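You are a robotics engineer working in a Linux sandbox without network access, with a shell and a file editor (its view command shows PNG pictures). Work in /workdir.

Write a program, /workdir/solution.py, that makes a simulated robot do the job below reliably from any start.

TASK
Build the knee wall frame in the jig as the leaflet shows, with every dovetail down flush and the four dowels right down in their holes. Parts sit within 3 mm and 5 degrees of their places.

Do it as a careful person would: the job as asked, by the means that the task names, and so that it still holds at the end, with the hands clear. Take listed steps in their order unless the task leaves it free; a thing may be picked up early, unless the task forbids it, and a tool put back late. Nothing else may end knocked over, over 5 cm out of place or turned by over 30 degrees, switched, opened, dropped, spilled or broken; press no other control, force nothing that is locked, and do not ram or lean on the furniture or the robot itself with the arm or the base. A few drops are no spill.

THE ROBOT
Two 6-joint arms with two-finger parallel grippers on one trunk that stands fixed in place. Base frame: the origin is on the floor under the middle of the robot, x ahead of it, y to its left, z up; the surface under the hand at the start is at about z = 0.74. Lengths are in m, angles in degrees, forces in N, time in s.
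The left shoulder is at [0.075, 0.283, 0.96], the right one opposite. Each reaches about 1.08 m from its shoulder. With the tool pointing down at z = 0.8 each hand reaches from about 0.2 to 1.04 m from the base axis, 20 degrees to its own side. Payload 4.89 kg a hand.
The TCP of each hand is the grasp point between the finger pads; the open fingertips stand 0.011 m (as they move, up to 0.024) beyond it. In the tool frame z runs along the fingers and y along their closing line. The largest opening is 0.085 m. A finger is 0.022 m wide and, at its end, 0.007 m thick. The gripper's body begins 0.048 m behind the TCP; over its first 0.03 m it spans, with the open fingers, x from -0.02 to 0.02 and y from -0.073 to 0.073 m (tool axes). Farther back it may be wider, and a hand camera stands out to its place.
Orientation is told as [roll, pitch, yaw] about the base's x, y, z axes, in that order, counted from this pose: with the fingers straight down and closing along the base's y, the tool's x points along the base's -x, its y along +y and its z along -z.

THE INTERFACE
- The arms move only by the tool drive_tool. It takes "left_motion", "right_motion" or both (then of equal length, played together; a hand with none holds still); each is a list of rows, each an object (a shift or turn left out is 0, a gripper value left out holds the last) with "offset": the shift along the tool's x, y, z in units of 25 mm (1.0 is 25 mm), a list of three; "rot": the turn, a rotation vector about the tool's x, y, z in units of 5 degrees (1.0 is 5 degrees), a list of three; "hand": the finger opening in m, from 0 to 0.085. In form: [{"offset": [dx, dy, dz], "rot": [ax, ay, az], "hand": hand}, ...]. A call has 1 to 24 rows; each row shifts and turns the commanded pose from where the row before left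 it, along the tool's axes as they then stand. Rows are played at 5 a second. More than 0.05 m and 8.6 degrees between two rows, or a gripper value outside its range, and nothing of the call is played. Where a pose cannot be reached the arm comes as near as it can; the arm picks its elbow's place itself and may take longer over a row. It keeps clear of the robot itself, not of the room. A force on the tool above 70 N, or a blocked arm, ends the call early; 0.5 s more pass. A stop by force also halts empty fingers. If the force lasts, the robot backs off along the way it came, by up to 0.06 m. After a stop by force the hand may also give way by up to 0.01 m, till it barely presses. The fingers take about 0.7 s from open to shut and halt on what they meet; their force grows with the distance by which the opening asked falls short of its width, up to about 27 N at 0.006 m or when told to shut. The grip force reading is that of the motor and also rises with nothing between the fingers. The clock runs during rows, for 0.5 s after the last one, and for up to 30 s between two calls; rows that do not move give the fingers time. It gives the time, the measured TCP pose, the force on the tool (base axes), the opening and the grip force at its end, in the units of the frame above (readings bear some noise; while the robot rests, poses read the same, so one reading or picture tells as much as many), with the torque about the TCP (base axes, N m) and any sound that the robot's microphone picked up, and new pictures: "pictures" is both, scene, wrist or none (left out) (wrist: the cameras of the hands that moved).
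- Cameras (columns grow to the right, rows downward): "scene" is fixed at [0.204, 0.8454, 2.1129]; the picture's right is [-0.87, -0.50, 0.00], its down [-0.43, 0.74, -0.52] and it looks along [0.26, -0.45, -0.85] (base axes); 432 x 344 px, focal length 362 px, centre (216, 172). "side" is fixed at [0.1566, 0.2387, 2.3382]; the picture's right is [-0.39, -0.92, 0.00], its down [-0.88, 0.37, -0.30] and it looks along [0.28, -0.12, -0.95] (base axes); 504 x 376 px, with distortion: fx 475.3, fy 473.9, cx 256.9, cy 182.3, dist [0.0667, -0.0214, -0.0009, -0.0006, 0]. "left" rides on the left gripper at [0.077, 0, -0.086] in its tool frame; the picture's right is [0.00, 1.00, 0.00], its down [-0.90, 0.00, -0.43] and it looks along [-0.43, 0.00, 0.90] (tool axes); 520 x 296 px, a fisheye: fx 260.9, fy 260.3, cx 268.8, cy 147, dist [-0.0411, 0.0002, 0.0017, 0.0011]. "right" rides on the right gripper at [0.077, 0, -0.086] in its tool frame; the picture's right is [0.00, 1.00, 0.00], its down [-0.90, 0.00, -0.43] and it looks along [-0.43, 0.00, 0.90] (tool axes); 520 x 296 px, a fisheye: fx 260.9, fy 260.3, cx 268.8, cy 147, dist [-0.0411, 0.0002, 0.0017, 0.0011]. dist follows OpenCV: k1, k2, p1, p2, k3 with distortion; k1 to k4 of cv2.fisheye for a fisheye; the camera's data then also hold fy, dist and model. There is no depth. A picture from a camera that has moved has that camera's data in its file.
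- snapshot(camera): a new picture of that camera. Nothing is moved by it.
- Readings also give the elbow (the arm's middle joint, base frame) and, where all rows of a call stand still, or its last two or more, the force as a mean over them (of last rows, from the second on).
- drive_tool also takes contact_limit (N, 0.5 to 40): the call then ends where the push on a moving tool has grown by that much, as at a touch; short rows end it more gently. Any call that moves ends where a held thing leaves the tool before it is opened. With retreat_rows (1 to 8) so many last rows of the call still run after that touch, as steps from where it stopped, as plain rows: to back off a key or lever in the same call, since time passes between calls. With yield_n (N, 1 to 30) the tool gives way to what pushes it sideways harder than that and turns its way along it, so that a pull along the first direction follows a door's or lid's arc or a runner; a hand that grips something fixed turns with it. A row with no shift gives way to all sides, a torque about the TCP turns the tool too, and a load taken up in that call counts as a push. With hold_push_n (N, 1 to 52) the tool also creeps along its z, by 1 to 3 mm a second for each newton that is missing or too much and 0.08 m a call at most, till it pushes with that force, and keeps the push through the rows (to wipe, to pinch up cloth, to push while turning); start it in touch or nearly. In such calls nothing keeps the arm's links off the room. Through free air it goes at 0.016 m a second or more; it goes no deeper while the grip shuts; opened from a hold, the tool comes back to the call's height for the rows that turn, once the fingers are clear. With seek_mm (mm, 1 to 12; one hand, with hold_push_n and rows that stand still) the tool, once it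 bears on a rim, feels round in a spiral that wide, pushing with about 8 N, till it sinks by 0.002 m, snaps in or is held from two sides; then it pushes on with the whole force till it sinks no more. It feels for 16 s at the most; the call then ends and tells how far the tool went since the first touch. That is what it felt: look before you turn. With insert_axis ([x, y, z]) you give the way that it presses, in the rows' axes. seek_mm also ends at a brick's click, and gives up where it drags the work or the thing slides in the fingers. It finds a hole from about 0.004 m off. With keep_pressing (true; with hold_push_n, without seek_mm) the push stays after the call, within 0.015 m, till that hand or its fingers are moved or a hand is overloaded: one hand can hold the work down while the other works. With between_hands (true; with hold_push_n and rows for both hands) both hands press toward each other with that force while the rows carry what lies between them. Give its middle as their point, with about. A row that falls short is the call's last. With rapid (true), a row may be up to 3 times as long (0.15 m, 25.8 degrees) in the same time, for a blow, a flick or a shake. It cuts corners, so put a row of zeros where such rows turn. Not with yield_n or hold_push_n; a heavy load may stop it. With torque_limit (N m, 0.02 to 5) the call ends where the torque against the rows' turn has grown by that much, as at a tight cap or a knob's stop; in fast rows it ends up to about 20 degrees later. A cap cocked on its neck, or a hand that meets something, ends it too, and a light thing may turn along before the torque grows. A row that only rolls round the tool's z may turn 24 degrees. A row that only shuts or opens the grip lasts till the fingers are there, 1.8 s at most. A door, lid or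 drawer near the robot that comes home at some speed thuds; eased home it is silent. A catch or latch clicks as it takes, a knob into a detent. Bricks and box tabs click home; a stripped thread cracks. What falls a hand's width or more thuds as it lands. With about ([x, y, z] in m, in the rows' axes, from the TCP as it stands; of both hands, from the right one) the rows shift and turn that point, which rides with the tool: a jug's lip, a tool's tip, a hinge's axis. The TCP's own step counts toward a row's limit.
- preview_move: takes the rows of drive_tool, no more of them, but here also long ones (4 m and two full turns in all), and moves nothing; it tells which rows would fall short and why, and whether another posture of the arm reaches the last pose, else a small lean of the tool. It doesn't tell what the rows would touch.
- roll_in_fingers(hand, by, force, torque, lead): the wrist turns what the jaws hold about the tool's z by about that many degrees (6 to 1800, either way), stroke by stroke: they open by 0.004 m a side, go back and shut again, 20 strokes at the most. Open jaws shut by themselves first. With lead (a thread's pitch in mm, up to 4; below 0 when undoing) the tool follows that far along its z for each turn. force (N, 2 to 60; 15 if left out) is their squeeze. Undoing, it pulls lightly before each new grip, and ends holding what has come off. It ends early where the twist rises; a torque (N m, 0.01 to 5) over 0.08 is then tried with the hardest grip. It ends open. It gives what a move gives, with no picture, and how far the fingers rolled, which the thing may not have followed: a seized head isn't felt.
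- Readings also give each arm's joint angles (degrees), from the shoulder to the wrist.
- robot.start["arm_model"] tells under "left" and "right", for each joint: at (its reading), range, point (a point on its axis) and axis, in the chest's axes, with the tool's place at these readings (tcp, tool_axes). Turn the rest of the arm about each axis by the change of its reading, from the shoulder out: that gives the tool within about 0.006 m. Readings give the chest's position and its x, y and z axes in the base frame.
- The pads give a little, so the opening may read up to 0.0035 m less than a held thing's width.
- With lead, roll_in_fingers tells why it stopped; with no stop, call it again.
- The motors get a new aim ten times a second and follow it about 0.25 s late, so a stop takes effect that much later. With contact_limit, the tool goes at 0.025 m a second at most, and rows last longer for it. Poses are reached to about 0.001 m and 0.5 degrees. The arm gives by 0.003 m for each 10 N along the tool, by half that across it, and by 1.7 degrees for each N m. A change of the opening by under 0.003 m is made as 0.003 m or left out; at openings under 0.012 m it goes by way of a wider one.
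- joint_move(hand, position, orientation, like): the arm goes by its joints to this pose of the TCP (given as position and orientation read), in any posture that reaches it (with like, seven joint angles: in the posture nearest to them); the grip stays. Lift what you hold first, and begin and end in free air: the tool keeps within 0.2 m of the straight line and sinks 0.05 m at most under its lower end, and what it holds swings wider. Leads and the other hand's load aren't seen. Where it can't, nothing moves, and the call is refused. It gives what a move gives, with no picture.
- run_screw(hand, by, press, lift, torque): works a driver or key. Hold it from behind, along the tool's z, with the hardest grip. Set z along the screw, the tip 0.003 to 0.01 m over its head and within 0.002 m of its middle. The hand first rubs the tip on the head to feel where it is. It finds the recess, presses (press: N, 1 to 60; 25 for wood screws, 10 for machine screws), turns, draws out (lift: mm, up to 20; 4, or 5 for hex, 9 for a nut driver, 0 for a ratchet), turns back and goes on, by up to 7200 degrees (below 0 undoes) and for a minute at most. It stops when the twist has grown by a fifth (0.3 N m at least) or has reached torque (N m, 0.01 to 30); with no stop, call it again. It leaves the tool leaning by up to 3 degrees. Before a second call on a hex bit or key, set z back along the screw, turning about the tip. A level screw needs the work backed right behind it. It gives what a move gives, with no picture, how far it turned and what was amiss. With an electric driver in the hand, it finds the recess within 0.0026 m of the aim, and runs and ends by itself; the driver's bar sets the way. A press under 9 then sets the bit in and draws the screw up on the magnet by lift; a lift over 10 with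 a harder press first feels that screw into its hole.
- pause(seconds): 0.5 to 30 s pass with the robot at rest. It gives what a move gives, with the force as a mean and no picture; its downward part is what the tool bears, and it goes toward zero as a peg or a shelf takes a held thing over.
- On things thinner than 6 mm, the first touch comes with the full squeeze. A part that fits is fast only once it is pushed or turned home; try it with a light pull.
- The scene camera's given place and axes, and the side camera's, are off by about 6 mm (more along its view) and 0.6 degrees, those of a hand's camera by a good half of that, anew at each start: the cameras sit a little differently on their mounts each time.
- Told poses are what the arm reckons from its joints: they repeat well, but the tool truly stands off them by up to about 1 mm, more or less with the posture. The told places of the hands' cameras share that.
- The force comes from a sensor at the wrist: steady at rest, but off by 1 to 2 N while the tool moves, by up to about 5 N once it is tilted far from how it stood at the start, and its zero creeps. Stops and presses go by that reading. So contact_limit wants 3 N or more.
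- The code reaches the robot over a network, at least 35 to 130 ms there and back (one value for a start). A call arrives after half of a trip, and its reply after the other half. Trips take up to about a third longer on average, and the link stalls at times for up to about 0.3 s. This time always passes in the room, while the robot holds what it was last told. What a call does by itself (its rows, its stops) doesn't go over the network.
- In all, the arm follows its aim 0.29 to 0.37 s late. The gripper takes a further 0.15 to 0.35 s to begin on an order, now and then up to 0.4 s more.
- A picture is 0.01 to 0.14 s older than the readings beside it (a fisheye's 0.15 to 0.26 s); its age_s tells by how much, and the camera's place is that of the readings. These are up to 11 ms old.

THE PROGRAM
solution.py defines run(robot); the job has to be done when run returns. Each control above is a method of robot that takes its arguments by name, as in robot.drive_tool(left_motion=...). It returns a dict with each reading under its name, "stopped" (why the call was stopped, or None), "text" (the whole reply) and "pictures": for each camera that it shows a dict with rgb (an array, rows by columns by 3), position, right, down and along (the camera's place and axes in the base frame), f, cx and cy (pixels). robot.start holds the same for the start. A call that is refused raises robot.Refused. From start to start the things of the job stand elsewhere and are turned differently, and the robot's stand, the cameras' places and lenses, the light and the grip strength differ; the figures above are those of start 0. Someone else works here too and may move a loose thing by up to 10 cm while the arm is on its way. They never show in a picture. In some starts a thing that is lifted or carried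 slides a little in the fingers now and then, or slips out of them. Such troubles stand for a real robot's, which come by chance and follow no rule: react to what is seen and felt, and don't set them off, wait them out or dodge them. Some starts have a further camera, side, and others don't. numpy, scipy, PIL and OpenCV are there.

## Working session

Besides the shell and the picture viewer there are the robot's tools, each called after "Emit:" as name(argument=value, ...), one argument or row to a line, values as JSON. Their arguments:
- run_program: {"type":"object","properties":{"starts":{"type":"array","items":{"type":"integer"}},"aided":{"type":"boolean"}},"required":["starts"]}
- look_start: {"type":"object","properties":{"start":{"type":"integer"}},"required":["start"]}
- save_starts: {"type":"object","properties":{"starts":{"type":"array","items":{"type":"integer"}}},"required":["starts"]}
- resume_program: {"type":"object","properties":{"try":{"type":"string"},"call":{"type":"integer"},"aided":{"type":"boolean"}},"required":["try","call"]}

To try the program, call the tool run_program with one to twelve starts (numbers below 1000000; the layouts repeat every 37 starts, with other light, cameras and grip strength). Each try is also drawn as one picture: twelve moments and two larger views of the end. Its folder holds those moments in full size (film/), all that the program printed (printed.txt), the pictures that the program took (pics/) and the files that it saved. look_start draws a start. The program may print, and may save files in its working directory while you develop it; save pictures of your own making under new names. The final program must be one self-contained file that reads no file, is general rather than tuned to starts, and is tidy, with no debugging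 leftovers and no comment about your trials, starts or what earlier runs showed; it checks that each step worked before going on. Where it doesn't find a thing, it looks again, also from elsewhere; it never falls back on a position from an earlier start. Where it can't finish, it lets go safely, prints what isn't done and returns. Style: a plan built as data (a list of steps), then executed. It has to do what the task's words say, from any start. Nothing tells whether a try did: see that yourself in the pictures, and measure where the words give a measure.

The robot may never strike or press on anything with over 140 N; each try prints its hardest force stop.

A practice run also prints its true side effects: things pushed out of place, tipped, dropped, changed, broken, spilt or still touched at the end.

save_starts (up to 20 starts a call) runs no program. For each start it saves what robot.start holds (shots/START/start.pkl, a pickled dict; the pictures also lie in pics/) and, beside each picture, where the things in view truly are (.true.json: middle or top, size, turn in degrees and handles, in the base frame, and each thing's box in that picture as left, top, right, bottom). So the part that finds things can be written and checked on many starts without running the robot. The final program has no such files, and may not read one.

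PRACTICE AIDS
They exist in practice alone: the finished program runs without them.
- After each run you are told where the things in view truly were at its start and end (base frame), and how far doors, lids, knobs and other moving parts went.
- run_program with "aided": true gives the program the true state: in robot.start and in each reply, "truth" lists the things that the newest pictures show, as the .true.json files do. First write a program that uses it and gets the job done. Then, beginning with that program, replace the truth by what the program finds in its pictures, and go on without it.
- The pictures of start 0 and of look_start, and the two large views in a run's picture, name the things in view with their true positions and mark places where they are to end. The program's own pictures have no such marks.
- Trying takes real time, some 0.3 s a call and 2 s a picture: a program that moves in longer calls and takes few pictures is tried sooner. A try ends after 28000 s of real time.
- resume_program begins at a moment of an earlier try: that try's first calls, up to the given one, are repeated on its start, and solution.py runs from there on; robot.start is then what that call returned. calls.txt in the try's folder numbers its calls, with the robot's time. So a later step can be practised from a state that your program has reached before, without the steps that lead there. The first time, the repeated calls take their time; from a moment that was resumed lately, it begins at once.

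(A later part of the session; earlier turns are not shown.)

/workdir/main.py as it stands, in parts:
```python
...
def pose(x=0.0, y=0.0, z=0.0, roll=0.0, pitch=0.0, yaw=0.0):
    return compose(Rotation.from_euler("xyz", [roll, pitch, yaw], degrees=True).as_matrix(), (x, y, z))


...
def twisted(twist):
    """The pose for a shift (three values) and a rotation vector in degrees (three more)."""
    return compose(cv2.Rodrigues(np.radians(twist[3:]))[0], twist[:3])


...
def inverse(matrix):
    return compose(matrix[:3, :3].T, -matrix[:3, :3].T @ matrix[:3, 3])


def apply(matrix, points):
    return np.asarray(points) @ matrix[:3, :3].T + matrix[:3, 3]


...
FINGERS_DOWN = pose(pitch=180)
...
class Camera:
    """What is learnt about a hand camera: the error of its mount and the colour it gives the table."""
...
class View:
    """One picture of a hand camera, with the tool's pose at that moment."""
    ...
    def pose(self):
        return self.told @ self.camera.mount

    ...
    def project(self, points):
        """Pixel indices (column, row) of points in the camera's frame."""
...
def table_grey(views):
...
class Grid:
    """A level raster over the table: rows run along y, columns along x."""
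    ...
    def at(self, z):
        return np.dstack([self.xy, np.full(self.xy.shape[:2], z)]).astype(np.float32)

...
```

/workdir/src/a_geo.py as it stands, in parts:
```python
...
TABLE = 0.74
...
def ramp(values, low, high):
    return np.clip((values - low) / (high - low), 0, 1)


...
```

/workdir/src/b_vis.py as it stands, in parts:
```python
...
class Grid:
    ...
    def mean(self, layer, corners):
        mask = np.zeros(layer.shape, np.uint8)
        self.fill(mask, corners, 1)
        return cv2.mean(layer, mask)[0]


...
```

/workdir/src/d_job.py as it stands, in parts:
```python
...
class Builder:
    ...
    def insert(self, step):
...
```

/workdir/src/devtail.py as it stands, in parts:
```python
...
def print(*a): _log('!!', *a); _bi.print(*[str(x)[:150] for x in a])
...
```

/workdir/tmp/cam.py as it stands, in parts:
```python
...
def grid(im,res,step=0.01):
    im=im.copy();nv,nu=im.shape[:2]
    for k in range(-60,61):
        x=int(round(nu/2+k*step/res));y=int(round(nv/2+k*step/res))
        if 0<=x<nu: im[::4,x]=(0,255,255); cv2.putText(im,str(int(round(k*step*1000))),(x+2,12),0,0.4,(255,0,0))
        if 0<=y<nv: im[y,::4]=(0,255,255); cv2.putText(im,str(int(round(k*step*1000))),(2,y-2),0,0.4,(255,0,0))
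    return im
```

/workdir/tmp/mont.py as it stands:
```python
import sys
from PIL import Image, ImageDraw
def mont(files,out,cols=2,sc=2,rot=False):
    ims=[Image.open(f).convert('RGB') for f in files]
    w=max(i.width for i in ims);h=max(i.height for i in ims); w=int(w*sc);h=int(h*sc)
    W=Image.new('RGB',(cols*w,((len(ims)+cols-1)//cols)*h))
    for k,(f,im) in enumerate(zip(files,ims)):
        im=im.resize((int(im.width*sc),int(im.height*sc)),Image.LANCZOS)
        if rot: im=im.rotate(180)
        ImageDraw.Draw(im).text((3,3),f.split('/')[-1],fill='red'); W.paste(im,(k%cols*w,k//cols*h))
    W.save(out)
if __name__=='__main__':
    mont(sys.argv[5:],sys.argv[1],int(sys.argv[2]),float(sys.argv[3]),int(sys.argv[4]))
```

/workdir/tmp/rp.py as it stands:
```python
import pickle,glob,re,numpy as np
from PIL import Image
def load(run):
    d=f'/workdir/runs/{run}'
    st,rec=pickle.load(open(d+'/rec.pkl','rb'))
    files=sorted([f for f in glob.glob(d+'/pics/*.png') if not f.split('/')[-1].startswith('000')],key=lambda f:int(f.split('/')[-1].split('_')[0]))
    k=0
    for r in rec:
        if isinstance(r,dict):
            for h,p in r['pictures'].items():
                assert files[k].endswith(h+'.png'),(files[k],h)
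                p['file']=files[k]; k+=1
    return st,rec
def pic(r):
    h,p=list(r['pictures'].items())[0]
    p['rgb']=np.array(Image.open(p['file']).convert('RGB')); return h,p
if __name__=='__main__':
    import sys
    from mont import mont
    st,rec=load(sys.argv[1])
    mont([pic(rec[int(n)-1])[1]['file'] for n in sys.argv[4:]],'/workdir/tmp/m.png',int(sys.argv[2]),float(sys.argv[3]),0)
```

```bash
cd /workdir && for s in 1 2 11; do echo "--- $s"; awk '/== dowel/{f=1} f' runs/008_start$s/log.txt | grep -B7 "did not go right" | cut -c1-175 | sed 's/stopped in row.*/STOP/' | head -26; done
```

```text
--- 1
#317 l t707 n9 [737.1 260.5 921.4] [-0.3 -0.2 0.0] F[0.6 -0.1 -0.2] T[0.01 0.08 0.02] g12.0  
#318 pic left [('locat', [0.738, 0.26, 0.887], -90.0, 1)]
   fit held dowel moved [0.02 1.05 1.30 0.08 -0.81 -0.00] sup [0.79 0.93] [737.1 261.4 920.5][-0.2 -1.0 -0.1] tool [0.1 1.1 0.3][-179.9 0.8 -180.0]
   fit  Hole moved [0.97 0.68 -0.00 -0.00 0.00 0.00] sup [0.98 0.98] [714.1 261.7 815.0][-0.0 -0.0 -0.0] 
#319 l t710 n4 [714.1 262.1 885.2] [0.2 0.6 0.3] F[0.8 0.7 0.3] T[-0.11 0.13 0.02] g12.0  
#320 l t711 n18 [714.3 261.0 878.4] [0.1 0.6 0.3] F[-0.4 -0.6 -0.5] T[-0.08 0.07 0.01] g12.0 {'contact_limit': 7} STOP
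#321 l t713 n6 [713.9 262.1 920.6] [0.2 0.6 0.3] F[0.5 0.3 -0.6] T[-0.04 0.08 0.02] g12.0  
!! Setback: the dowel did not go right down.
--
#322 l t714 n2 [739.5 261.4 920.2] [-0.1 1.0 -0.2] F[0.2 0.4 0.2] T[-0.06 0.03 0.02] g12.0  
#323 pic left [('locat', [0.74, 0.261, 0.886], -90.0, 1)]
   fit held dowel moved [0.02 0.59 -0.24 0.02 0.29 -0.00] sup [0.86 0.87] [739.4 261.9 919.7][-0.1 0.5 -0.2] tool [0.1 0.6 0.5][-180.0 0.5 180.0]
   fit  Hole moved [0.00 -0.19 -0.00 -0.00 0.00 0.00] sup [0.98 0.98] [714.1 261.5 815.0][-0.0 -0.0 -0.0] 
#324 l t717 n4 [714.4 261.4 885.6] [0.2 0.6 -0.2] F[0.6 0.6 0.0] T[-0.09 0.08 0.02] g12.0  
#325 l t719 n18 [714.6 261.1 878.4] [0.2 0.6 -0.2] F[0.1 0.3 -0.5] T[-0.09 0.02 0.01] g12.0 {'contact_limit': 7} STOP
#326 l t721 n6 [713.7 261.7 920.7] [0.2 0.6 -0.2] F[0.0 0.4 -1.1] T[-0.04 0.01 0.01] g12.0  
!! Setback: the dowel did not go right down.
--- 2
#301 r t658 n3 [838.0 -160.9 921.4] [0.1 -0.1 -0.2] F[0.0 -0.6 -0.1] T[0.11 0.00 0.03] g12.0  
#302 pic right [('locat', [0.838, -0.161, 0.887], -90.0, 0)]
   fit held dowel moved [0.02 0.06 0.80 0.04 1.27 -0.00] sup [0.93 0.71] [837.7 -160.8 920.6][0.1 1.1 -0.2] tool [0.4 0.1 0.6][-180.0 -1.2 180.0]
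   fit  Hole moved [0.91 0.12 -0.00 -0.00 0.00 -0.00] sup [0.98 0.98] [813.9 -161.0 815.0][-0.0 0.0 0.0] 
#303 r t660 n4 [814.5 -161.3 885.9] [-0.2 -0.8 -0.2] F[0.1 -0.1 -0.2] T[0.03 0.02 0.01] g12.0  
#304 r t662 n18 [813.7 -161.0 878.7] [-0.3 -1.2 0.1] F[0.0 -0.2 0.1] T[0.15 0.01 0.02] g12.0 {'contact_limit': 7} STOP
#305 r t664 n6 [814.5 -160.7 920.7] [-0.3 -1.2 0.1] F[-0.1 -0.4 -0.5] T[0.07 -0.01 0.01] g12.0  
!! Setback: the dowel did not go right down.
--
#306 r t665 n2 [839.4 -161.3 920.6] [0.1 -1.0 0.1] F[-0.6 -0.2 -0.4] T[0.03 -0.07 0.00] g12.0  
#307 pic right [('locat', [0.84, -0.161, 0.887], -90.0, 0)]
   fit held dowel moved [0.02 0.02 0.91 0.05 1.78 -0.00] sup [0.90 0.71] [839.0 -161.2 920.9][0.2 2.0 0.1] tool [0.4 0.0 -0.3][-179.9 -3.0 180.0]
   fit  Hole moved [0.19 -0.01 -0.00 0.00 0.00 -0.00] sup [0.98 0.98] [814.1 -161.0 815.0][-0.0 0.0 0.0] 
#308 r t667 n4 [814.6 -160.3 885.1] [-0.1 -3.1 0.0] F[0.1 -0.4 0.1] T[0.10 0.02 0.02] g12.0  
#309 r t669 n18 [814.3 -160.5 881.2] [-0.1 -3.1 0.0] F[-0.3 -0.6 1.6] T[0.13 -0.04 0.02] g12.0 {'contact_limit': 7} STOP
#310 r t671 n5 [814.3 -160.4 919.4] [-0.1 -3.1 0.0] F[-0.4 -0.4 -0.4] T[0.05 -0.04 0.01] g12.0  
!! Setback: the dowel did not go right down.
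--
#311 r t672 n2 [839.3 -162.2 919.2] [-0.1 -3.1 0.0] F[-0.4 -0.6 -0.1] T[0.09 -0.05 0.01] g12.0  
#312 pic right [('locat', [0.841, -0.162, 0.886], -90.0, 2)]
   fit held dowel moved [0.02 0.29 0.15 0.06 -2.64 -0.00] sup [0.97 0.93] [839.0 -161.8 919.7][-0.0 -2.8 -0.0] tool [0.3 0.3 -0.5][-179.9 -0.3 -180.0]
   fit  Hole moved [0.15 0.25 -0.00 0.00 0.00 -0.00] sup [0.98 0.98] [814.3 -160.8 815.0][-0.0 0.0 0.0] 
#313 r t674 n4 [814.7 -160.1 884.7] [-0.1 -0.2 0.0] F[0.0 -0.6 0.0] T[0.10 0.00 0.05] g12.0  
#314 r t676 n18 [814.9 -160.1 878.5] [-0.1 -0.2 0.0] F[0.3 -0.6 -0.5] T[0.07 0.03 0.01] g12.0 {'contact_limit': 7} STOP
#315 r t678 n6 [814.8 -160.1 919.2] [-0.1 -0.2 0.0] F[-0.1 -0.7 -0.6] T[0.12 -0.02 0.01] g12.0  
!! Setback: the dowel did not go right down.
--- 11
#325 r t686 n16 [362.5 -159.9 920.9] [-0.1 -0.1 -0.2] F[0.7 0.7 1.0] T[-0.10 0.10 0.01] g11.7  
#326 pic right [('locat', [0.363, -0.16, 0.887], -80.0, 0)]
   fit held dowel moved [-0.00 0.74 1.48 -0.03 -0.16 0.00] sup [0.97 0.98] [362.5 -159.1 920.9][-0.2 -0.3 -0.2] tool [0.2 0.7 0.0][180.0 0.1 180.0]
   fit  Hole moved [-0.53 0.64 -0.00 -0.00 0.00 -0.00] sup [0.89 0.81] [336.1 -160.0 815.0][-0.0 -0.0 0.0] 
#327 r t688 n4 [336.4 -159.9 885.0] [0.1 0.2 0.3] F[0.4 -0.1 0.6] T[0.03 0.06 0.01] g11.7  
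#328 r t690 n18 [336.3 -159.7 877.9] [0.0 0.3 0.3] F[-0.1 -0.2 0.2] T[-0.13 0.05 0.02] g11.7 {'contact_limit': 7} STOP
#329 r t692 n6 [336.3 -160.0 920.2] [0.1 0.2 0.3] F[0.6 0.0 0.5] T[-0.01 0.08 -0.01] g11.7  
!! Setback: the dowel did not go right down.
--
#376 pic right [('locat', [0.363, 0.162, 0.886], -90.0, 0)]
   fit held dowel moved [-0.03 0.44 -0.42 0.11 -0.62 0.00] sup [0.97 0.49] [362.8 161.9 917.8][0.0 -0.4 0.0] tool [0.6 0.4 2.5][-179.9 0.8 -180.0]
   fit held dowel moved [0.04 0.49 -1.51 0.05 0.15 0.00] sup [0.97 0.66] [337.3 162.0 920.9][-0.1 -21.7 0.0] tool [26.1 0.5 -0.5][-179.9 22.1 180.0]
   fit  Hole moved [-0.23 0.52 -0.00 -0.00 0.00 0.00] sup [0.98 0.98] [336.2 161.9 815.0][-0.0 -0.0 0.0] 
#377 r t796 n4 [360.3 161.9 874.6] [0.1 21.9 0.2] F[0.8 0.7 0.3] T[-0.11 0.07 0.05] g12.1  
#378 r t797 n18 [360.8 161.8 871.5] [0.1 21.6 0.2] F[2.4 1.0 -0.4] T[-0.12 -0.05 0.06] g12.1 {'contact_limit': 7} STOP
#379 r t799 n5 [360.6 161.7 910.0] [0.1 21.9 0.2] F[0.7 1.1 -0.2] T[-0.14 0.10 0.05] g12.1  
!! Setback: the dowel did not go right down.
--
#380 r t800 n2 [384.4 161.6 909.5] [-0.3 22.1 -0.4] F[0.5 0.7 0.5] T[-0.12 0.03 0.05] g12.1  
#381 pic right [('locat', [0.371, 0.162, 0.878], -90.0, 25)]
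   fit held dowel moved [0.03 0.15 -0.86 0.23 1.29 -0.00] sup [0.69 0.66] [360.4 161.9 918.9][-0.0 1.3 -0.3] tool [25.8 0.1 0.3][-179.8 20.8 180.0]
   fit  Hole moved [0.04 -0.01 -0.00 0.00 -0.00 -0.00] sup [0.81 0.89] [336.2 161.9 815.0][-0.0 -0.0 0.0] 
#382 r t802 n4 [360.9 162.4 876.4] [0.2 20.4 0.2] F[0.4 0.5 0.5] T[-0.05 0.07 0.02] g12.1  
#383 r t804 n18 [361.6 162.2 871.1] [0.1 20.5 0.3] F[2.4 0.4 -0.3] T[-0.09 -0.08 0.04] g12.1 {'contact_limit': 7} STOP
#384 r t806 n6 [361.1 162.4 911.3] [0.1 20.8 0.3] F[0.6 1.1 0.6] T[-0.16 0.04 0.03] g12.1  
!! Setback: the dowel did not go right down.
```

```bash
cd /workdir && for s in 7 8 11; do grep -A22 SITE runs/008_start$s/log.txt | awk '/SITE/{printf "\n'$s' %s: ",$0} / pic /{printf "%s ",$1}'; done; echo; python3 - <<'E'
import sys; sys.path.insert(0,'tmp')
from rp import *
from mont import mont
import re
F=[]
for s,idx in ((7,0),(8,0),(8,2),(11,0)):
    st,rec=load(f'008_start{s}'); L=open(f'runs/008_start{s}/log.txt').read().split('SITE')[idx+1].split('DROP')[0]
    n=[int(x) for x in re.findall(r'#(\d+) pic',L)]
    F+=[pic(rec[k-1])[1]['file'] for k in (n[0],n[2],n[5])]
mont(F,'tmp/m.png',3,1.1,0)
E
```

```text
7    SITE [730.6 229.2 887.9]: #259 #261 #263 #265 #268 #270 #272 #275 #277 
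8    SITE [670.0 -165.0 888.0]: #187 #189 #191 #193 #196 #198 #200 #202 #204 
8    SITE [732.1 -395.2 887.2]: #297 #299 #301 #303 #306 #308 #310 #312 #314 
8    SITE [490.2 -117.0 861.6]: #406 #408 #410 #412 #415 #417 #419 #421 #423 
11    SITE [735.3 -409.1 884.8]: #182 #184 #186 #188 #191 #193 #195 #197 #199 
```

View /workdir/tmp/m.png

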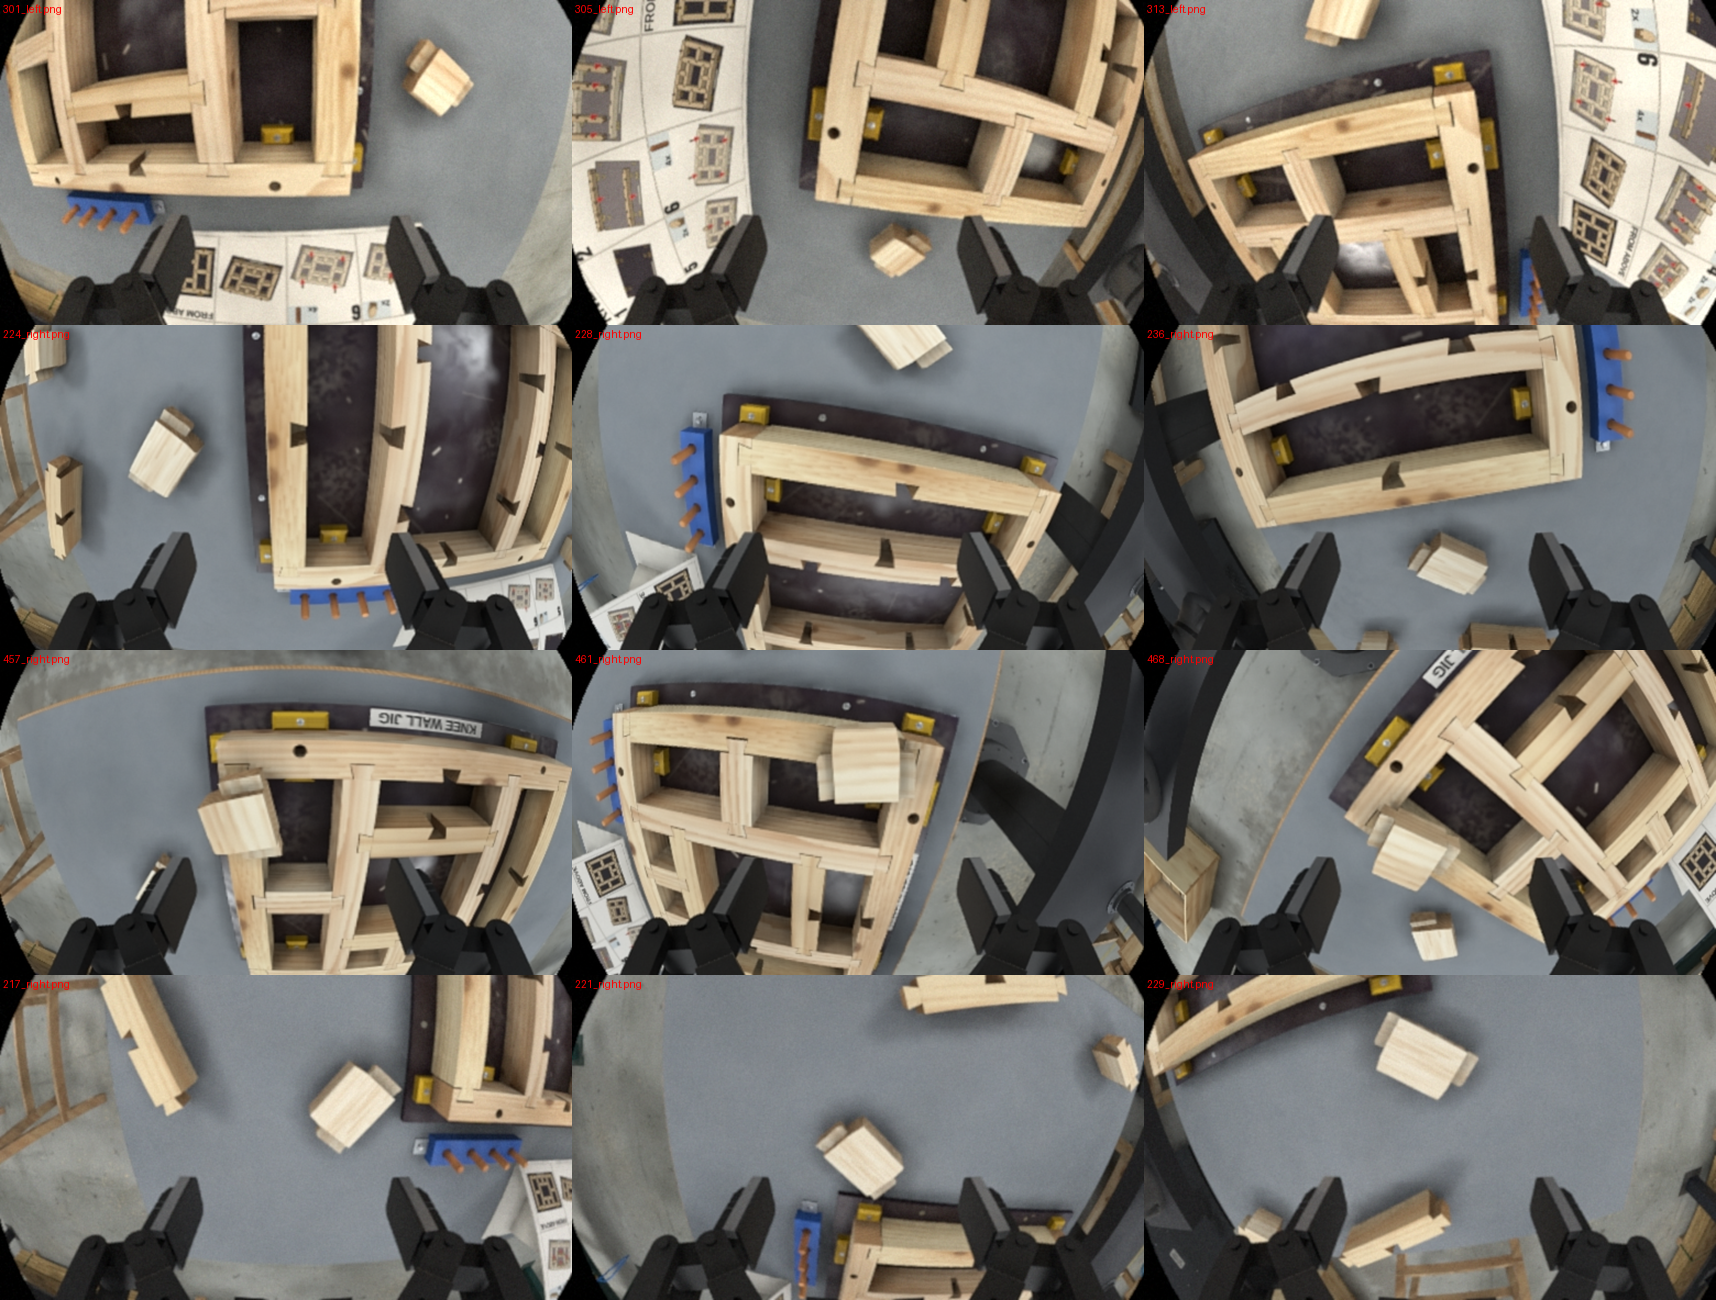

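```bash
cd /workdir && cat > tmp/dv.py <<'E'
import sys; sys.path.insert(0,'/workdir/tmp')
exec(open('/workdir/main.py').read())
from rp import *
class Run:
    def __init__(s,run):
        s.st,s.rec=load(run); s.log=open(f'/workdir/runs/{run}/log.txt').read()
        L=[l for l in s.log.split('\n') if 'calib' in l][-1]
        s.cams={h:Camera(twisted(np.array(m.split(),float)*[1e-3,1e-3,1e-3,1,1,1]),np.ones(3)) for h,m in zip(('right','left'),re.findall(r"'\[(.*?)\]'",L))}
        j=re.findall(r"\[(.*?)\]",L); s.jig=pose(*np.array(j[0].split(),float)/1e3,*np.array(j[1].split(),float))
        s.n=[k+1 for k,r in enumerate(s.rec) if isinstance(r,dict) and r['pictures']]
        for h,c in s.cams.items(): c.grey=table_grey([s.view(n) for n in s.n if h in s.rec[n-1]['pictures']][:7] if 0 else [s.view(n) for n in [n for n in s.n if h in s.rec[n-1]['pictures']][:7]])
    def view(s,n):
        r=s.rec[n-1]; h,p=pic(r); return View(s.cams[h],p,pose(*r[h+'_position'],*r[h+'_orientation'])@FINGERS_DOWN,r[h+'_finger_gap'])
    def site(s,i):
        L=s.log.split('SITE')[i+1].split('DROP')[0]
        return [s.view(int(x)) for x in re.findall(r'#(\d+) pic',L)]
def rect(v,P,hx,hy,res=0.00025):
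    g=Grid((0,0),(hx,hy),res); pts=apply(P,g.at(0)).astype(np.float32)
    px=v.project(apply(inverse(v.pose),pts)); im=cv2.remap(v.rgb,px,None,cv2.INTER_CUBIC)
    for k in range(-20,21):
        c=int(round((k*0.01+hx)/res)); r=int(round((k*0.01+hy)/res))
        if 0<=c<im.shape[1]: im[:6,c]=(255,0,0); im[-6:,c]=(255,0,0)
        if 0<=r<im.shape[0]: im[r,:6]=(255,0,0); im[r,-6:]=(255,0,0)
    return im[::-1]
E
python3 - <<'E'
exec(open('/workdir/tmp/dv.py').read())
r=Run('008_start11'); V=r.site(0)
A=np.hstack([rect(v,pose(0.728,-0.344,0.759+0.011,yaw=-39),0.07,0.045) for v in (V[0],V[5],V[6])])
r=Run('008_start8'); V=r.site(2)
B=np.hstack([rect(v,pose(0.496,-0.167,0.834+0.015,yaw=12),0.07,0.045) for v in (V[1],V[2],V[3])])
Image.fromarray(np.vstack([A,B])).save('/workdir/tmp/m.png')
print([t for t in r.rec[405]['truth'] if 'jack' in t['name']])
E
```

```text
[{'name': 'jack stud', 'centre': [0.758, 0.051, 0.783], 'size': [0.083, 0.038, 0.063], 'yaw': -180.0, 'tilt': 0, 'foot_top_z': [0.752, 0.815]}, {'name': 'jack stud', 'centre': [0.496, -0.167, 0.834], 'size': [0.083, 0.038, 0.063], 'yaw': 12.0, 'tilt': 90, 'foot_top_z': [0.815, 0.853]}]
```

View /workdir/tmp/m.png

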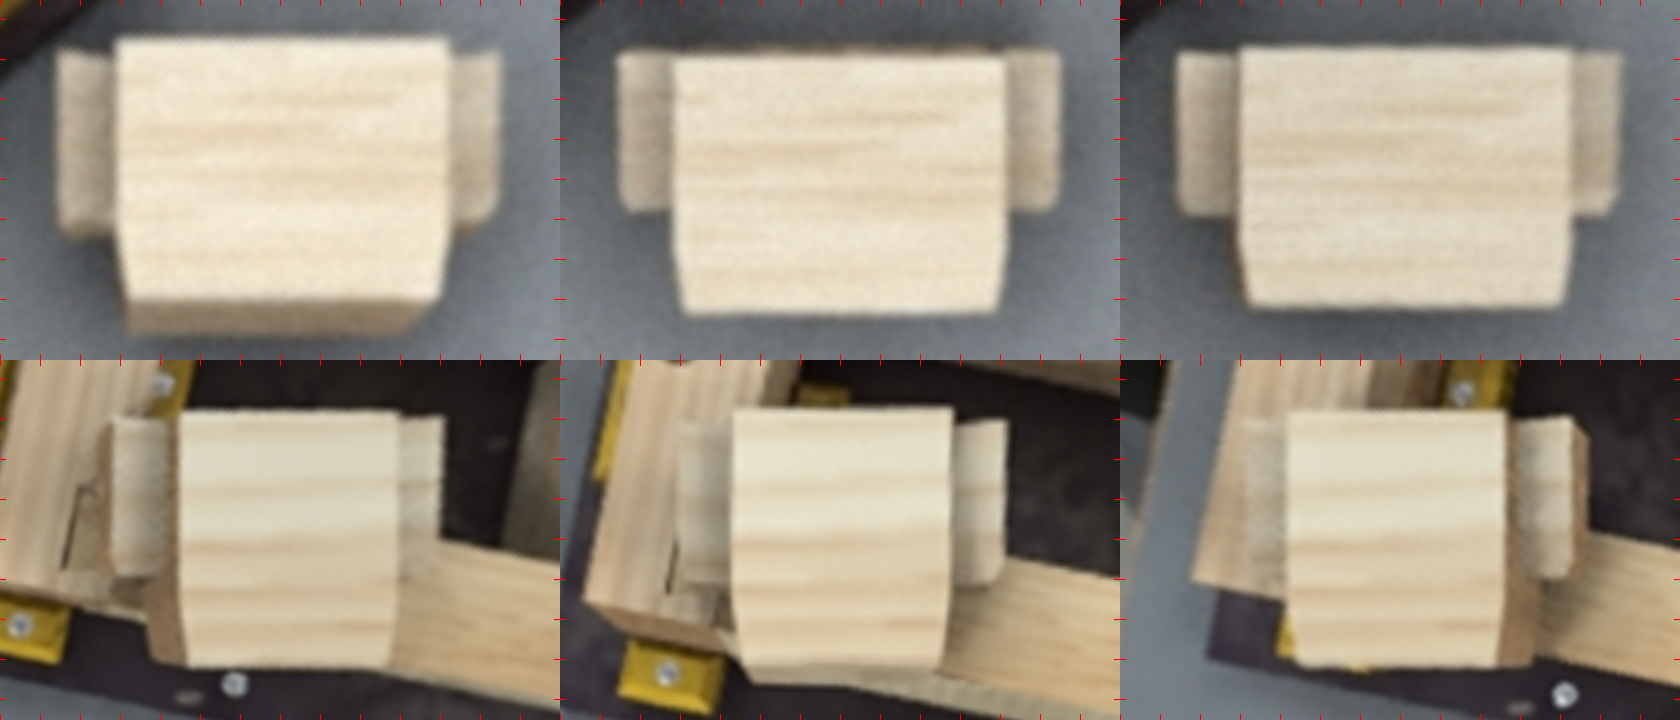

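```bash
cd /workdir && cat > tmp/mvs.py <<'E'
exec(open('/workdir/tmp/dv.py').read())
import time
def relief(views, grid, hi=0.17, win=7):
    heights=np.arange(TABLE+0.02,TABLE+hi,0.002); C=[];W=[]
    ims=[]
    for v in views:
        im=v.image; L=np.log(im.mean(axis=2)+0.1)
        det=cv2.GaussianBlur(L,(0,0),0.7)-cv2.GaussianBlur(L,(0,0),3)
        det=det/np.sqrt(cv2.GaussianBlur(det**2,(0,0),3)+0.01**2)
        wood=ramp((im[...,0]-im[...,2])/(im[...,0]+0.1),0.08,0.16)*ramp(im[...,0],0.45,0.7)
        ims.append(np.dstack([det,wood,L,v.clear]).astype(np.float32))
    for z in heights:
        P=grid.at(z)
        S=np.array([cv2.remap(im,v.project(apply(inverse(v.pose),P)),None,cv2.INTER_LINEAR) for v,im in zip(views,ims)])
        seen=(S[...,3]>0.99).astype(np.float32); n=seen.sum(0)
        d=S[...,0]*seen
        pair=(d.sum(0)**2-(d**2).sum(0))/np.maximum(n-1,1); own=(d**2).sum(0)
        ncc=cv2.blur(pair,(win,win))/(cv2.blur(own,(win,win))+0.3)
        wood=1-((1-S[...,1])*seen).sum(0)
        Lm=(S[...,2]*seen).sum(0)/np.maximum(n,1); sd=np.sqrt((((S[...,2]-Lm)*seen)**2).sum(0)/np.maximum(n-1,1))
        C.append((ncc-1.0*cv2.blur(sd,(3,3)))*(wood>0.3)*(n>=3))
    C=np.array(C); return heights[C.argmax(0)],C.max(0)
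def show(H,C,thr=0.2):
    im=cv2.applyColorMap((ramp(H,0.74,0.90)*255).astype(np.uint8),cv2.COLORMAP_TURBO)[...,::-1].copy(); im[C<thr]=0
    return cv2.resize(im[::-1],None,fx=2,fy=2,interpolation=cv2.INTER_NEAREST)
if __name__=='__main__':
    out=[]
    for run,i,c in (('008_start8',2,(0.49,-0.117)),('008_start8',0,(0.67,-0.25)),('008_start7',0,(0.7,0.3))):
        r=Run(run); V=r.site(i); t=time.time(); H,C=relief(V,Grid(c,(0.24,0.24))); print(time.time()-t)
        out.append(np.vstack([show(H,C),cv2.resize(np.dstack([(ramp(C,0,1)*255).astype(np.uint8)[::-1]]*3),None,fx=2,fy=2)]))
    Image.fromarray(np.hstack(out)).save('/workdir/tmp/m.png')
E
python3 tmp/mvs.py
```

```text
3.845376968383789
3.6400444507598877
4.058121681213379
```

View /workdir/tmp/m.png

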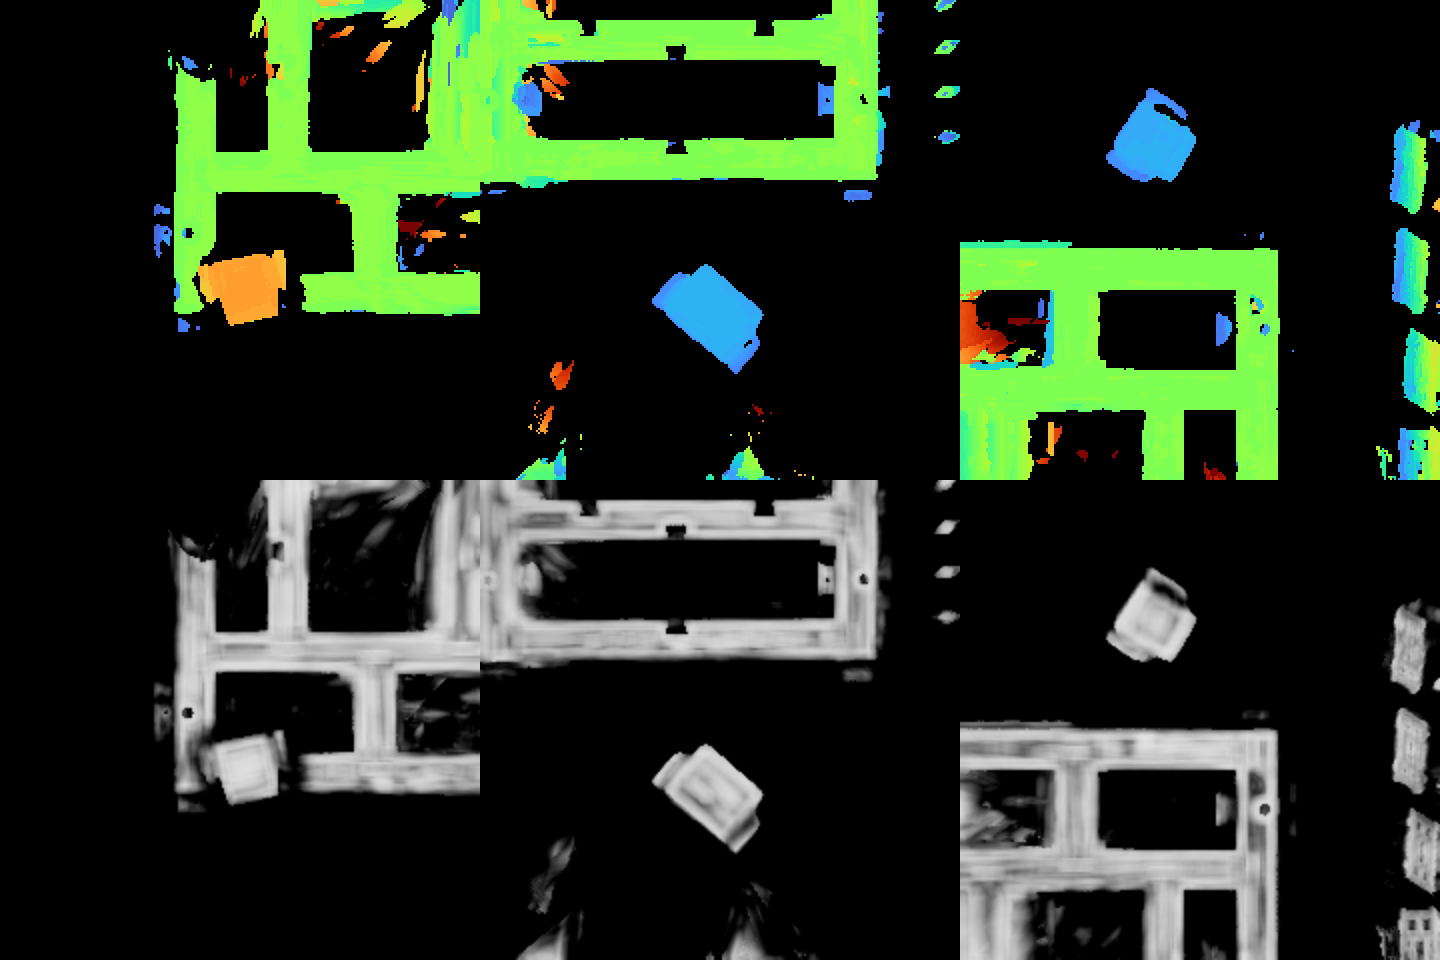

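```bash
cd /workdir && grep -B9 -m1 "does not get to its goal" runs/008_start14/log.txt | cut -c1-220;  grep -B8 -m1 "cannot be made out" runs/008_start9/log.txt | cut -c1-190; grep -B3 -m1 "cannot be made out" runs/008_start8/log.txt | cut -c1-190; grep -B4 "fingers met" runs/008_start{8,10}/log.txt | cut -c20-220;  grep -B3 "rail is no longer" runs/008_start12/log.txt | cut -c1-200; python3 - <<'E'
import pickle,numpy as np
s=pickle.load(open('/workdir/shots/0/start.pkl','rb'))
m=s['arm_model']['right']
for k in m: print(k,np.round(m[k],3).tolist() if not isinstance(m[k],str) else m[k])
E
```

```text
#180 r t393 n4 [1028.0 -162.9 827.5] [-10.6 49.9 130.3] F[-1.6 -2.7 -1.5] T[0.30 -0.18 0.29] g38.1  
#181 r t395 n5 [1027.8 -162.8 894.8] [-9.8 50.0 130.9] F[-1.0 -2.7 -1.6] T[0.29 -0.15 0.26] g38.1  
#182 r t399 n24 [774.6 -133.2 895.9] [-7.2 49.5 65.4] F[-0.5 -2.0 -0.6] T[0.33 -0.01 -0.05] g38.1  
#183 r t400 n15 [771.8 -134.6 895.1] [-7.1 49.5 64.5] F[-0.2 -1.7 -0.5] T[0.31 -0.01 -0.12] g38.1  
#184 pic right [('dovet', [0.774, -0.136, 0.869], 70.0, 5)]
   fit held nogging moved [0.37 0.12 -0.36 -0.01 0.07 0.08] sup [0.97 0.98] [771.4 -134.9 898.3][-4.6 1.2 69.9] tool [2.6 0.1 -1.6][179.9 48.6 179.9]
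#185 r t402 n23 [770.7 -134.6 895.0] [-7.4 49.0 63.2] F[-0.5 -2.1 -0.1] T[0.39 -0.04 -0.11] g38.1  
#186 r t403 n22 [768.2 -134.9 894.6] [-7.3 49.1 62.8] F[0.1 -1.8 -0.1] T[0.38 0.03 -0.14] g38.1  
#187 r t404 n22 [766.7 -135.2 894.9] [-7.4 48.9 61.7] F[0.2 -1.3 -0.2] T[0.32 0.03 -0.12] g38.1  
!! Setback: the right arm does not get to its goal.
#201 pic left [('jamb ', [0.525, 0.151, 0.784], 0.0, 0), ('dovet', [0.526, 0.21, 0.864], 90.0, 0)]
   fit held nogging moved [-0.07 -0.19 -4.16 0.05 0.80 -0.35] sup [0.69 0.44] [525.1 210.6 895.1][0.1 0.8 -90.2] tool [-1.1 0.2 -6.8][-180.0 -0.8 0.4]
   fit held nogging moved [0.44 -0.20 0.93 -0.03 2.19 0.21] sup [0.45 0.66] [525.1 207.1 909.5][0.2 24.2 -89.5] tool [2.4 0.2 -21.2][-179.9 -24.2 -0.2]
#202 l t433 n5 [524.9 204.4 862.9] [-0.1 24.1 90.0] F[0.7 -0.9 -0.8] T[0.11 0.08 -0.02] g37.9  
#203 l t435 n24 [524.9 204.6 859.6] [-0.1 24.5 89.9] F[-0.2 -0.9 -0.9] T[0.13 -0.03 0.02] g37.9 {'contact_limit': 11} stopped in row 4 (left hand): the force on the tool changed by as much a
#204 pic left [('jamb ', [0.525, 0.151, 0.784], 0.0, 0), ('dovet', [0.526, 0.195, 0.838], 90.0, 26)]
   fit held nogging moved [-1.77 -0.55 0.49 -0.05 0.14 0.17] sup [0.52 0.45] [524.3 213.1 880.6][0.0 -0.2 -89.9] tool [1.0 0.5 -22.4][-180.0 -24.3 -0.2]
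   fit held nogging moved [0.90 -0.60 -0.28 -0.01 1.53 0.03] sup [0.52 0.36] [524.3 203.4 880.9][0.1 -0.8 -90.0] tool [9.9 0.6 -18.7][-180.0 -23.7 -0.0]
!! Setback: the nogging cannot be made out in the fingers.
#401 pic right [('jack ', [0.486, -0.517, 0.771], 1.0, 0)]
   fit held jack stud moved [0.52 0.66 -1.14 0.01 0.40 -0.27] sup [0.87 0.57] [486.6 -516.5 802.1][0.1 0.5 1.2] tool [-0.5 0.7 -10.9][-180.0 -0.4 -179.7]
   fit held jack stud moved [0.13 0.55 1.15 0.02 -2.54 0.12] sup [0.46 0.33] [485.8 -516.7 813.4][0.1 -24.4 1.6] tool [0.3 0.6 -22.2][180.0 24.5 179.9]
!! Setback: the jack stud cannot be made out in the fingers.
.txt-   fit  nogging moved [0.33 -0.79 -0.00 0.00 -0.00 0.00] sup [0.99 0.99] [736.5 668.3 803.0][-0.0 -0.0 149.5] 
.txt-#232 l t506 n6 [736.6 667.8 836.0] [0.0 -0.3 -30.5] F[0.3 -0.1 0.7] T[0.03 0.03 0.00] g49.3  
.txt-#233 l t508 n11 [736.8 668.5 823.9] [-0.1 -0.3 -30.4] F[0.9 -0.7 3.4] T[-0.08 0.07 0.02] g49.5 {'contact_limit': 8} stopped in row 6 (left hand): the force on the tool changed by as much as was as
.txt-#234 l t509 n3 [736.5 668.4 873.6] [0.0 -0.3 -30.5] F[0.4 0.0 -0.1] T[0.01 0.03 0.00] g49.3  
.txt:!! Setback: the fingers met something on the way to the nogging.

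g.txt-   fit  wall plate moved [0.22 0.52 0.00 0.00 -0.00 -0.01] sup [1.00 0.99] [619.2 -348.5 803.0][-0.0 -0.0 1.4] 
g.txt-#118 r t275 n6 [618.7 -349.0 836.0] [-0.1 0.0 1.2] F[-0.2 -0.1 0.9] T[0.02 -0.03 0.01] g49.2  
g.txt-#119 r t277 n11 [618.8 -349.0 817.7] [-0.2 0.0 1.2] F[0.5 -0.8 2.1] T[0.08 0.04 0.01] g49.2 {'contact_limit': 8} stopped in row 7 (right hand): the force on the tool changed by as much as was ask
g.txt-#120 r t278 n3 [618.7 -348.8 867.8] [-0.1 0.0 1.2] F[0.4 0.1 1.0] T[0.00 0.06 -0.01] g49.2  
g.txt:!! Setback: the fingers met something on the way to the wall plate.
#210 l t460 n19 [421.2 628.8 932.1] [0.0 0.1 -39.8] F[-0.1 0.1 -0.2] T[-0.04 -0.03 -0.03] g49.2  
#211 pic left [('hatch', [0.474, 0.642, 0.772], 139.0, 0)]
   fit  hatch rail moved [1.88 4.44 0.00 0.00 0.00 -1.65] sup [0.05 0.02] [426.1 631.1 803.0][-0.0 -0.0 -41.4] 
!! Setback: the hatch rail is no longer where it was.
at [1.35, 14.94, 0.0, 84.07, 99.08, 89.97, 1.34]
range [[-170.0, 170.0], [-95.0, 112.0], [0.0, 0.0], [2.0, 164.0], [-66.0, 273.0], [-170.0, 170.0], [-175.0, 175.0]]
point [[0.06, -0.42, 0.0], [0.057, -0.282, 0.0], [0.057, -0.282, 0.0], [0.169, -0.41, 0.411], [0.556, -0.401, 0.349], [0.554, -0.274, 0.349], [0.654, -0.272, 0.249]]
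axis [[0.0, 0.0, 1.0], [-0.024, 1.0, 0.0], [0.0, 0.0, 0.0], [-0.024, 1.0, 0.0], [0.024, -1.0, 0.0], [-1.0, -0.024, -0.001], [0.001, 0.0, -1.0]]Traceback (most recent call last):
  File "<stdin>", line 4, in <module>
    return _wrapfunc(a, 'round', decimals=decimals, out=out)
    return _wrapit(obj, method, *args, **kwds)
    result = getattr(arr, method)(*args, **kwds)
numpy._core._exceptions._UFuncOutputCastingError: Cannot cast ufunc 'multiply' output from dtype('float64') to dtype('bool') with casting rule 'same_kind'
```

```bash
cd /workdir && python3 - <<'E'
exec(open('/workdir/tmp/dv.py').read())
r=Run('008_start14')
for n in (180,181,182,183,185): print(n,r.rec[n-1]['right_joint angles'])
print(r.rec[181]['text'][:900]); print(r.rec[182]['text'][:500])
print([l[:200] for l in r.log.split('\n') if 'route' in l][6])
print(r.st['arm_model']['right'].keys())
r=Run('008_start10'); print([l[:500] for l in r.log.split('\n') if 'stock' in l][1]); print([t for t in r.rec[116]['truth'] if 'end' in t['name']])
r=Run('008_start8'); print([[t['centre'],t['yaw']] for n in r.n if 225<n<262 for t in r.rec[n-1]['truth'] if 'nogg' in t['name'] and t['centre'][1]>0.4])
F=[pic(r.rec[400])[1]['file']]
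r=Run('008_start9'); F+=[pic(r.rec[200])[1]['file']]
n=[int(x) for x in re.findall(r'#(\d+) pic[^\n]*\n   fit held (?:jack|nogg)',r.log)]; print(n)
F+=[pic(r.rec[k-1])[1]['file'] for k in (n[3],n[-5],n[-4],n[-2])]
ims=[cv2.resize(np.array(Image.open(f).convert('RGB'))[20:,170:370],None,fx=2.6,fy=2.6,interpolation=cv2.INTER_CUBIC) for f in F]
Image.fromarray(np.vstack([np.hstack(ims[:3]),np.hstack(ims[3:])])).save('/workdir/tmp/m.png')
E
```

```text
180 [15.6, 84.0, 0.0, 18.4, 139.6, 127.3, -132.6]
181 [15.7, 79.3, 0.0, 18.1, 134.3, 127.6, -132.7]
182 [22.7, 78.5, 0.0, 1.8, 44.2, 127.1, -33.5]
183 [22.6, 78.8, 0.0, 1.2, 43.3, 126.6, -32.7]
185 [22.5, 78.0, 0.0, 2.7, 44.1, 125.9, -31.9]
t: 399.3
left_position: [0.3502, 0.6199, 1.1001]
left_orientation: [0.0, -0.3, 0.1]
left_contact_force: [-0.2, 0.4, -0.3]
left_wrist_torque: [-0.05, -0.07, -0.02]
left_finger_gap: 0.0497
left_grasp_force: 0.0
left_joint angles: [-57.2, -23.2, 0.0, 114.5, 91.5, 89.7, -57.1]
left_elbow: [-0.025, 0.276, 1.351]
right_position: [0.7746, -0.1332, 0.8959]
right_orientation: [-7.2, 49.5, 65.4]
right_contact_force: [-0.5, -2.0, -0.6]
right_wrist_torque: [0.33, -0.01, -0.05]
right_finger_gap: 0.0381
right_grasp_force: 40.6
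right_joint angles: [22.7, 78.5, 0.0, 1.8, 44.2, 127.1, -33.5]
right_elbow: [0.441, -0.2528, 1.0449]
right hand out of reach, approached as far as the arm can: row 17 (row 17: joint 3 at its end (1 is at the shoulder); short by 0.006 m and 7.0 degrees)
right joints allow a turn about the tool's z of: [200.0, -140.0]
chest position: [-0.0002, 0.0, 0.96]
chest axes: [[1.0, 0.0, 0.
t: 400.2
left_position: [0.3502, 0.6199, 1.1001]
left_orientation: [0.0, -0.3, 0.1]
left_contact_force: [0.0, 0.2, -0.3]
left_wrist_torque: [-0.02, -0.05, -0.02]
left_finger_gap: 0.0497
left_grasp_force: 0.1
left_joint angles: [-57.2, -23.2, 0.0, 114.5, 91.5, 89.7, -57.1]
left_elbow: [-0.025, 0.276, 1.351]
right_position: [0.7718, -0.1346, 0.8951]
right_orientation: [-7.1, 49.5, 64.5]
right_contact_force: [-0.2, -1.7, -0.5]
right_wrist_torque: [0.31, -0.01, -0.12]
right_finger_gap: 0.0381
right_
   route left cost 16 grip [-0.0 0.0 -12.0][180.0 0.0 -0.0] grasp [591.5 574.4 791.0][0.0 -0.0 1.4] seat [624.5 320.5 815.0][-0.0 -0.0 -180.0]
dict_keys(['at', 'range', 'point', 'axis', 'slides', 'tcp', 'tool_axes'])
   stock wall [619.0 -349.0 803.0][-0.0 -0.0 1.4]; wall [573.0 255.3 803.0][-0.0 0.0 -176.7]; end s[495.4 -413.9 803.0][0.0 -0.0 -175.5]; jamb [532.4 -510.2 803.0][0.0 -0.0 0.4]; end s[554.9 426.2 803.0][-0.0 0.0 -179.8]; jamb [608.0 361.3 803.0][0.0 -0.0 1.3]; hatch[445.5 544.5 803.0][0.0 0.0 -140.5]; hatch[681.3 -628.0 803.0][0.0 0.0 -157.4]; noggi[796.3 -469.8 803.0][-0.0 -0.0 -1.7]; noggi[693.7 545.2 803.0][0.0 -0.0 34.2]; jack [830.1 460.0 803.0][-0.0 -0.0 36.5]; jack [526.9 -640.4 803.0][0
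[{'name': 'end stud', 'centre': [0.555, 0.425, 0.772], 'size': [0.352, 0.038, 0.063], 'yaw': 0.0, 'tilt': 0, 'foot_top_z': [0.74, 0.803]}, {'name': 'end stud', 'centre': [0.495, -0.414, 0.772], 'size': [0.352, 0.038, 0.063], 'yaw': 4.0, 'tilt': 0, 'foot_top_z': [0.74, 0.803]}]
[[[0.736, 0.668, 0.771], -30.0], [[0.736, 0.668, 0.771], -30.0], [[0.736, 0.668, 0.771], -30.0], [[0.672, 0.663, 0.771], -31.0], [[0.672, 0.663, 0.771], -31.0], [[0.672, 0.663, 0.771], -31.0], [[0.672, 0.663, 0.771], -31.0], [[0.672, 0.663, 0.771], -31.0], [[0.672, 0.663, 0.771], -31.0], [[0.672, 0.663, 0.771], -31.0], [[0.672, 0.663, 0.771], -31.0], [[0.672, 0.663, 0.771], -31.0], [[0.672, 0.663, 0.771], -31.0], [[0.672, 0.663, 0.771], -31.0], [[0.672, 0.663, 0.771], -31.0]]
[177, 181, 186, 197, 201, 204, 206, 208, 213, 261, 265, 269, 279, 283, 289]
```

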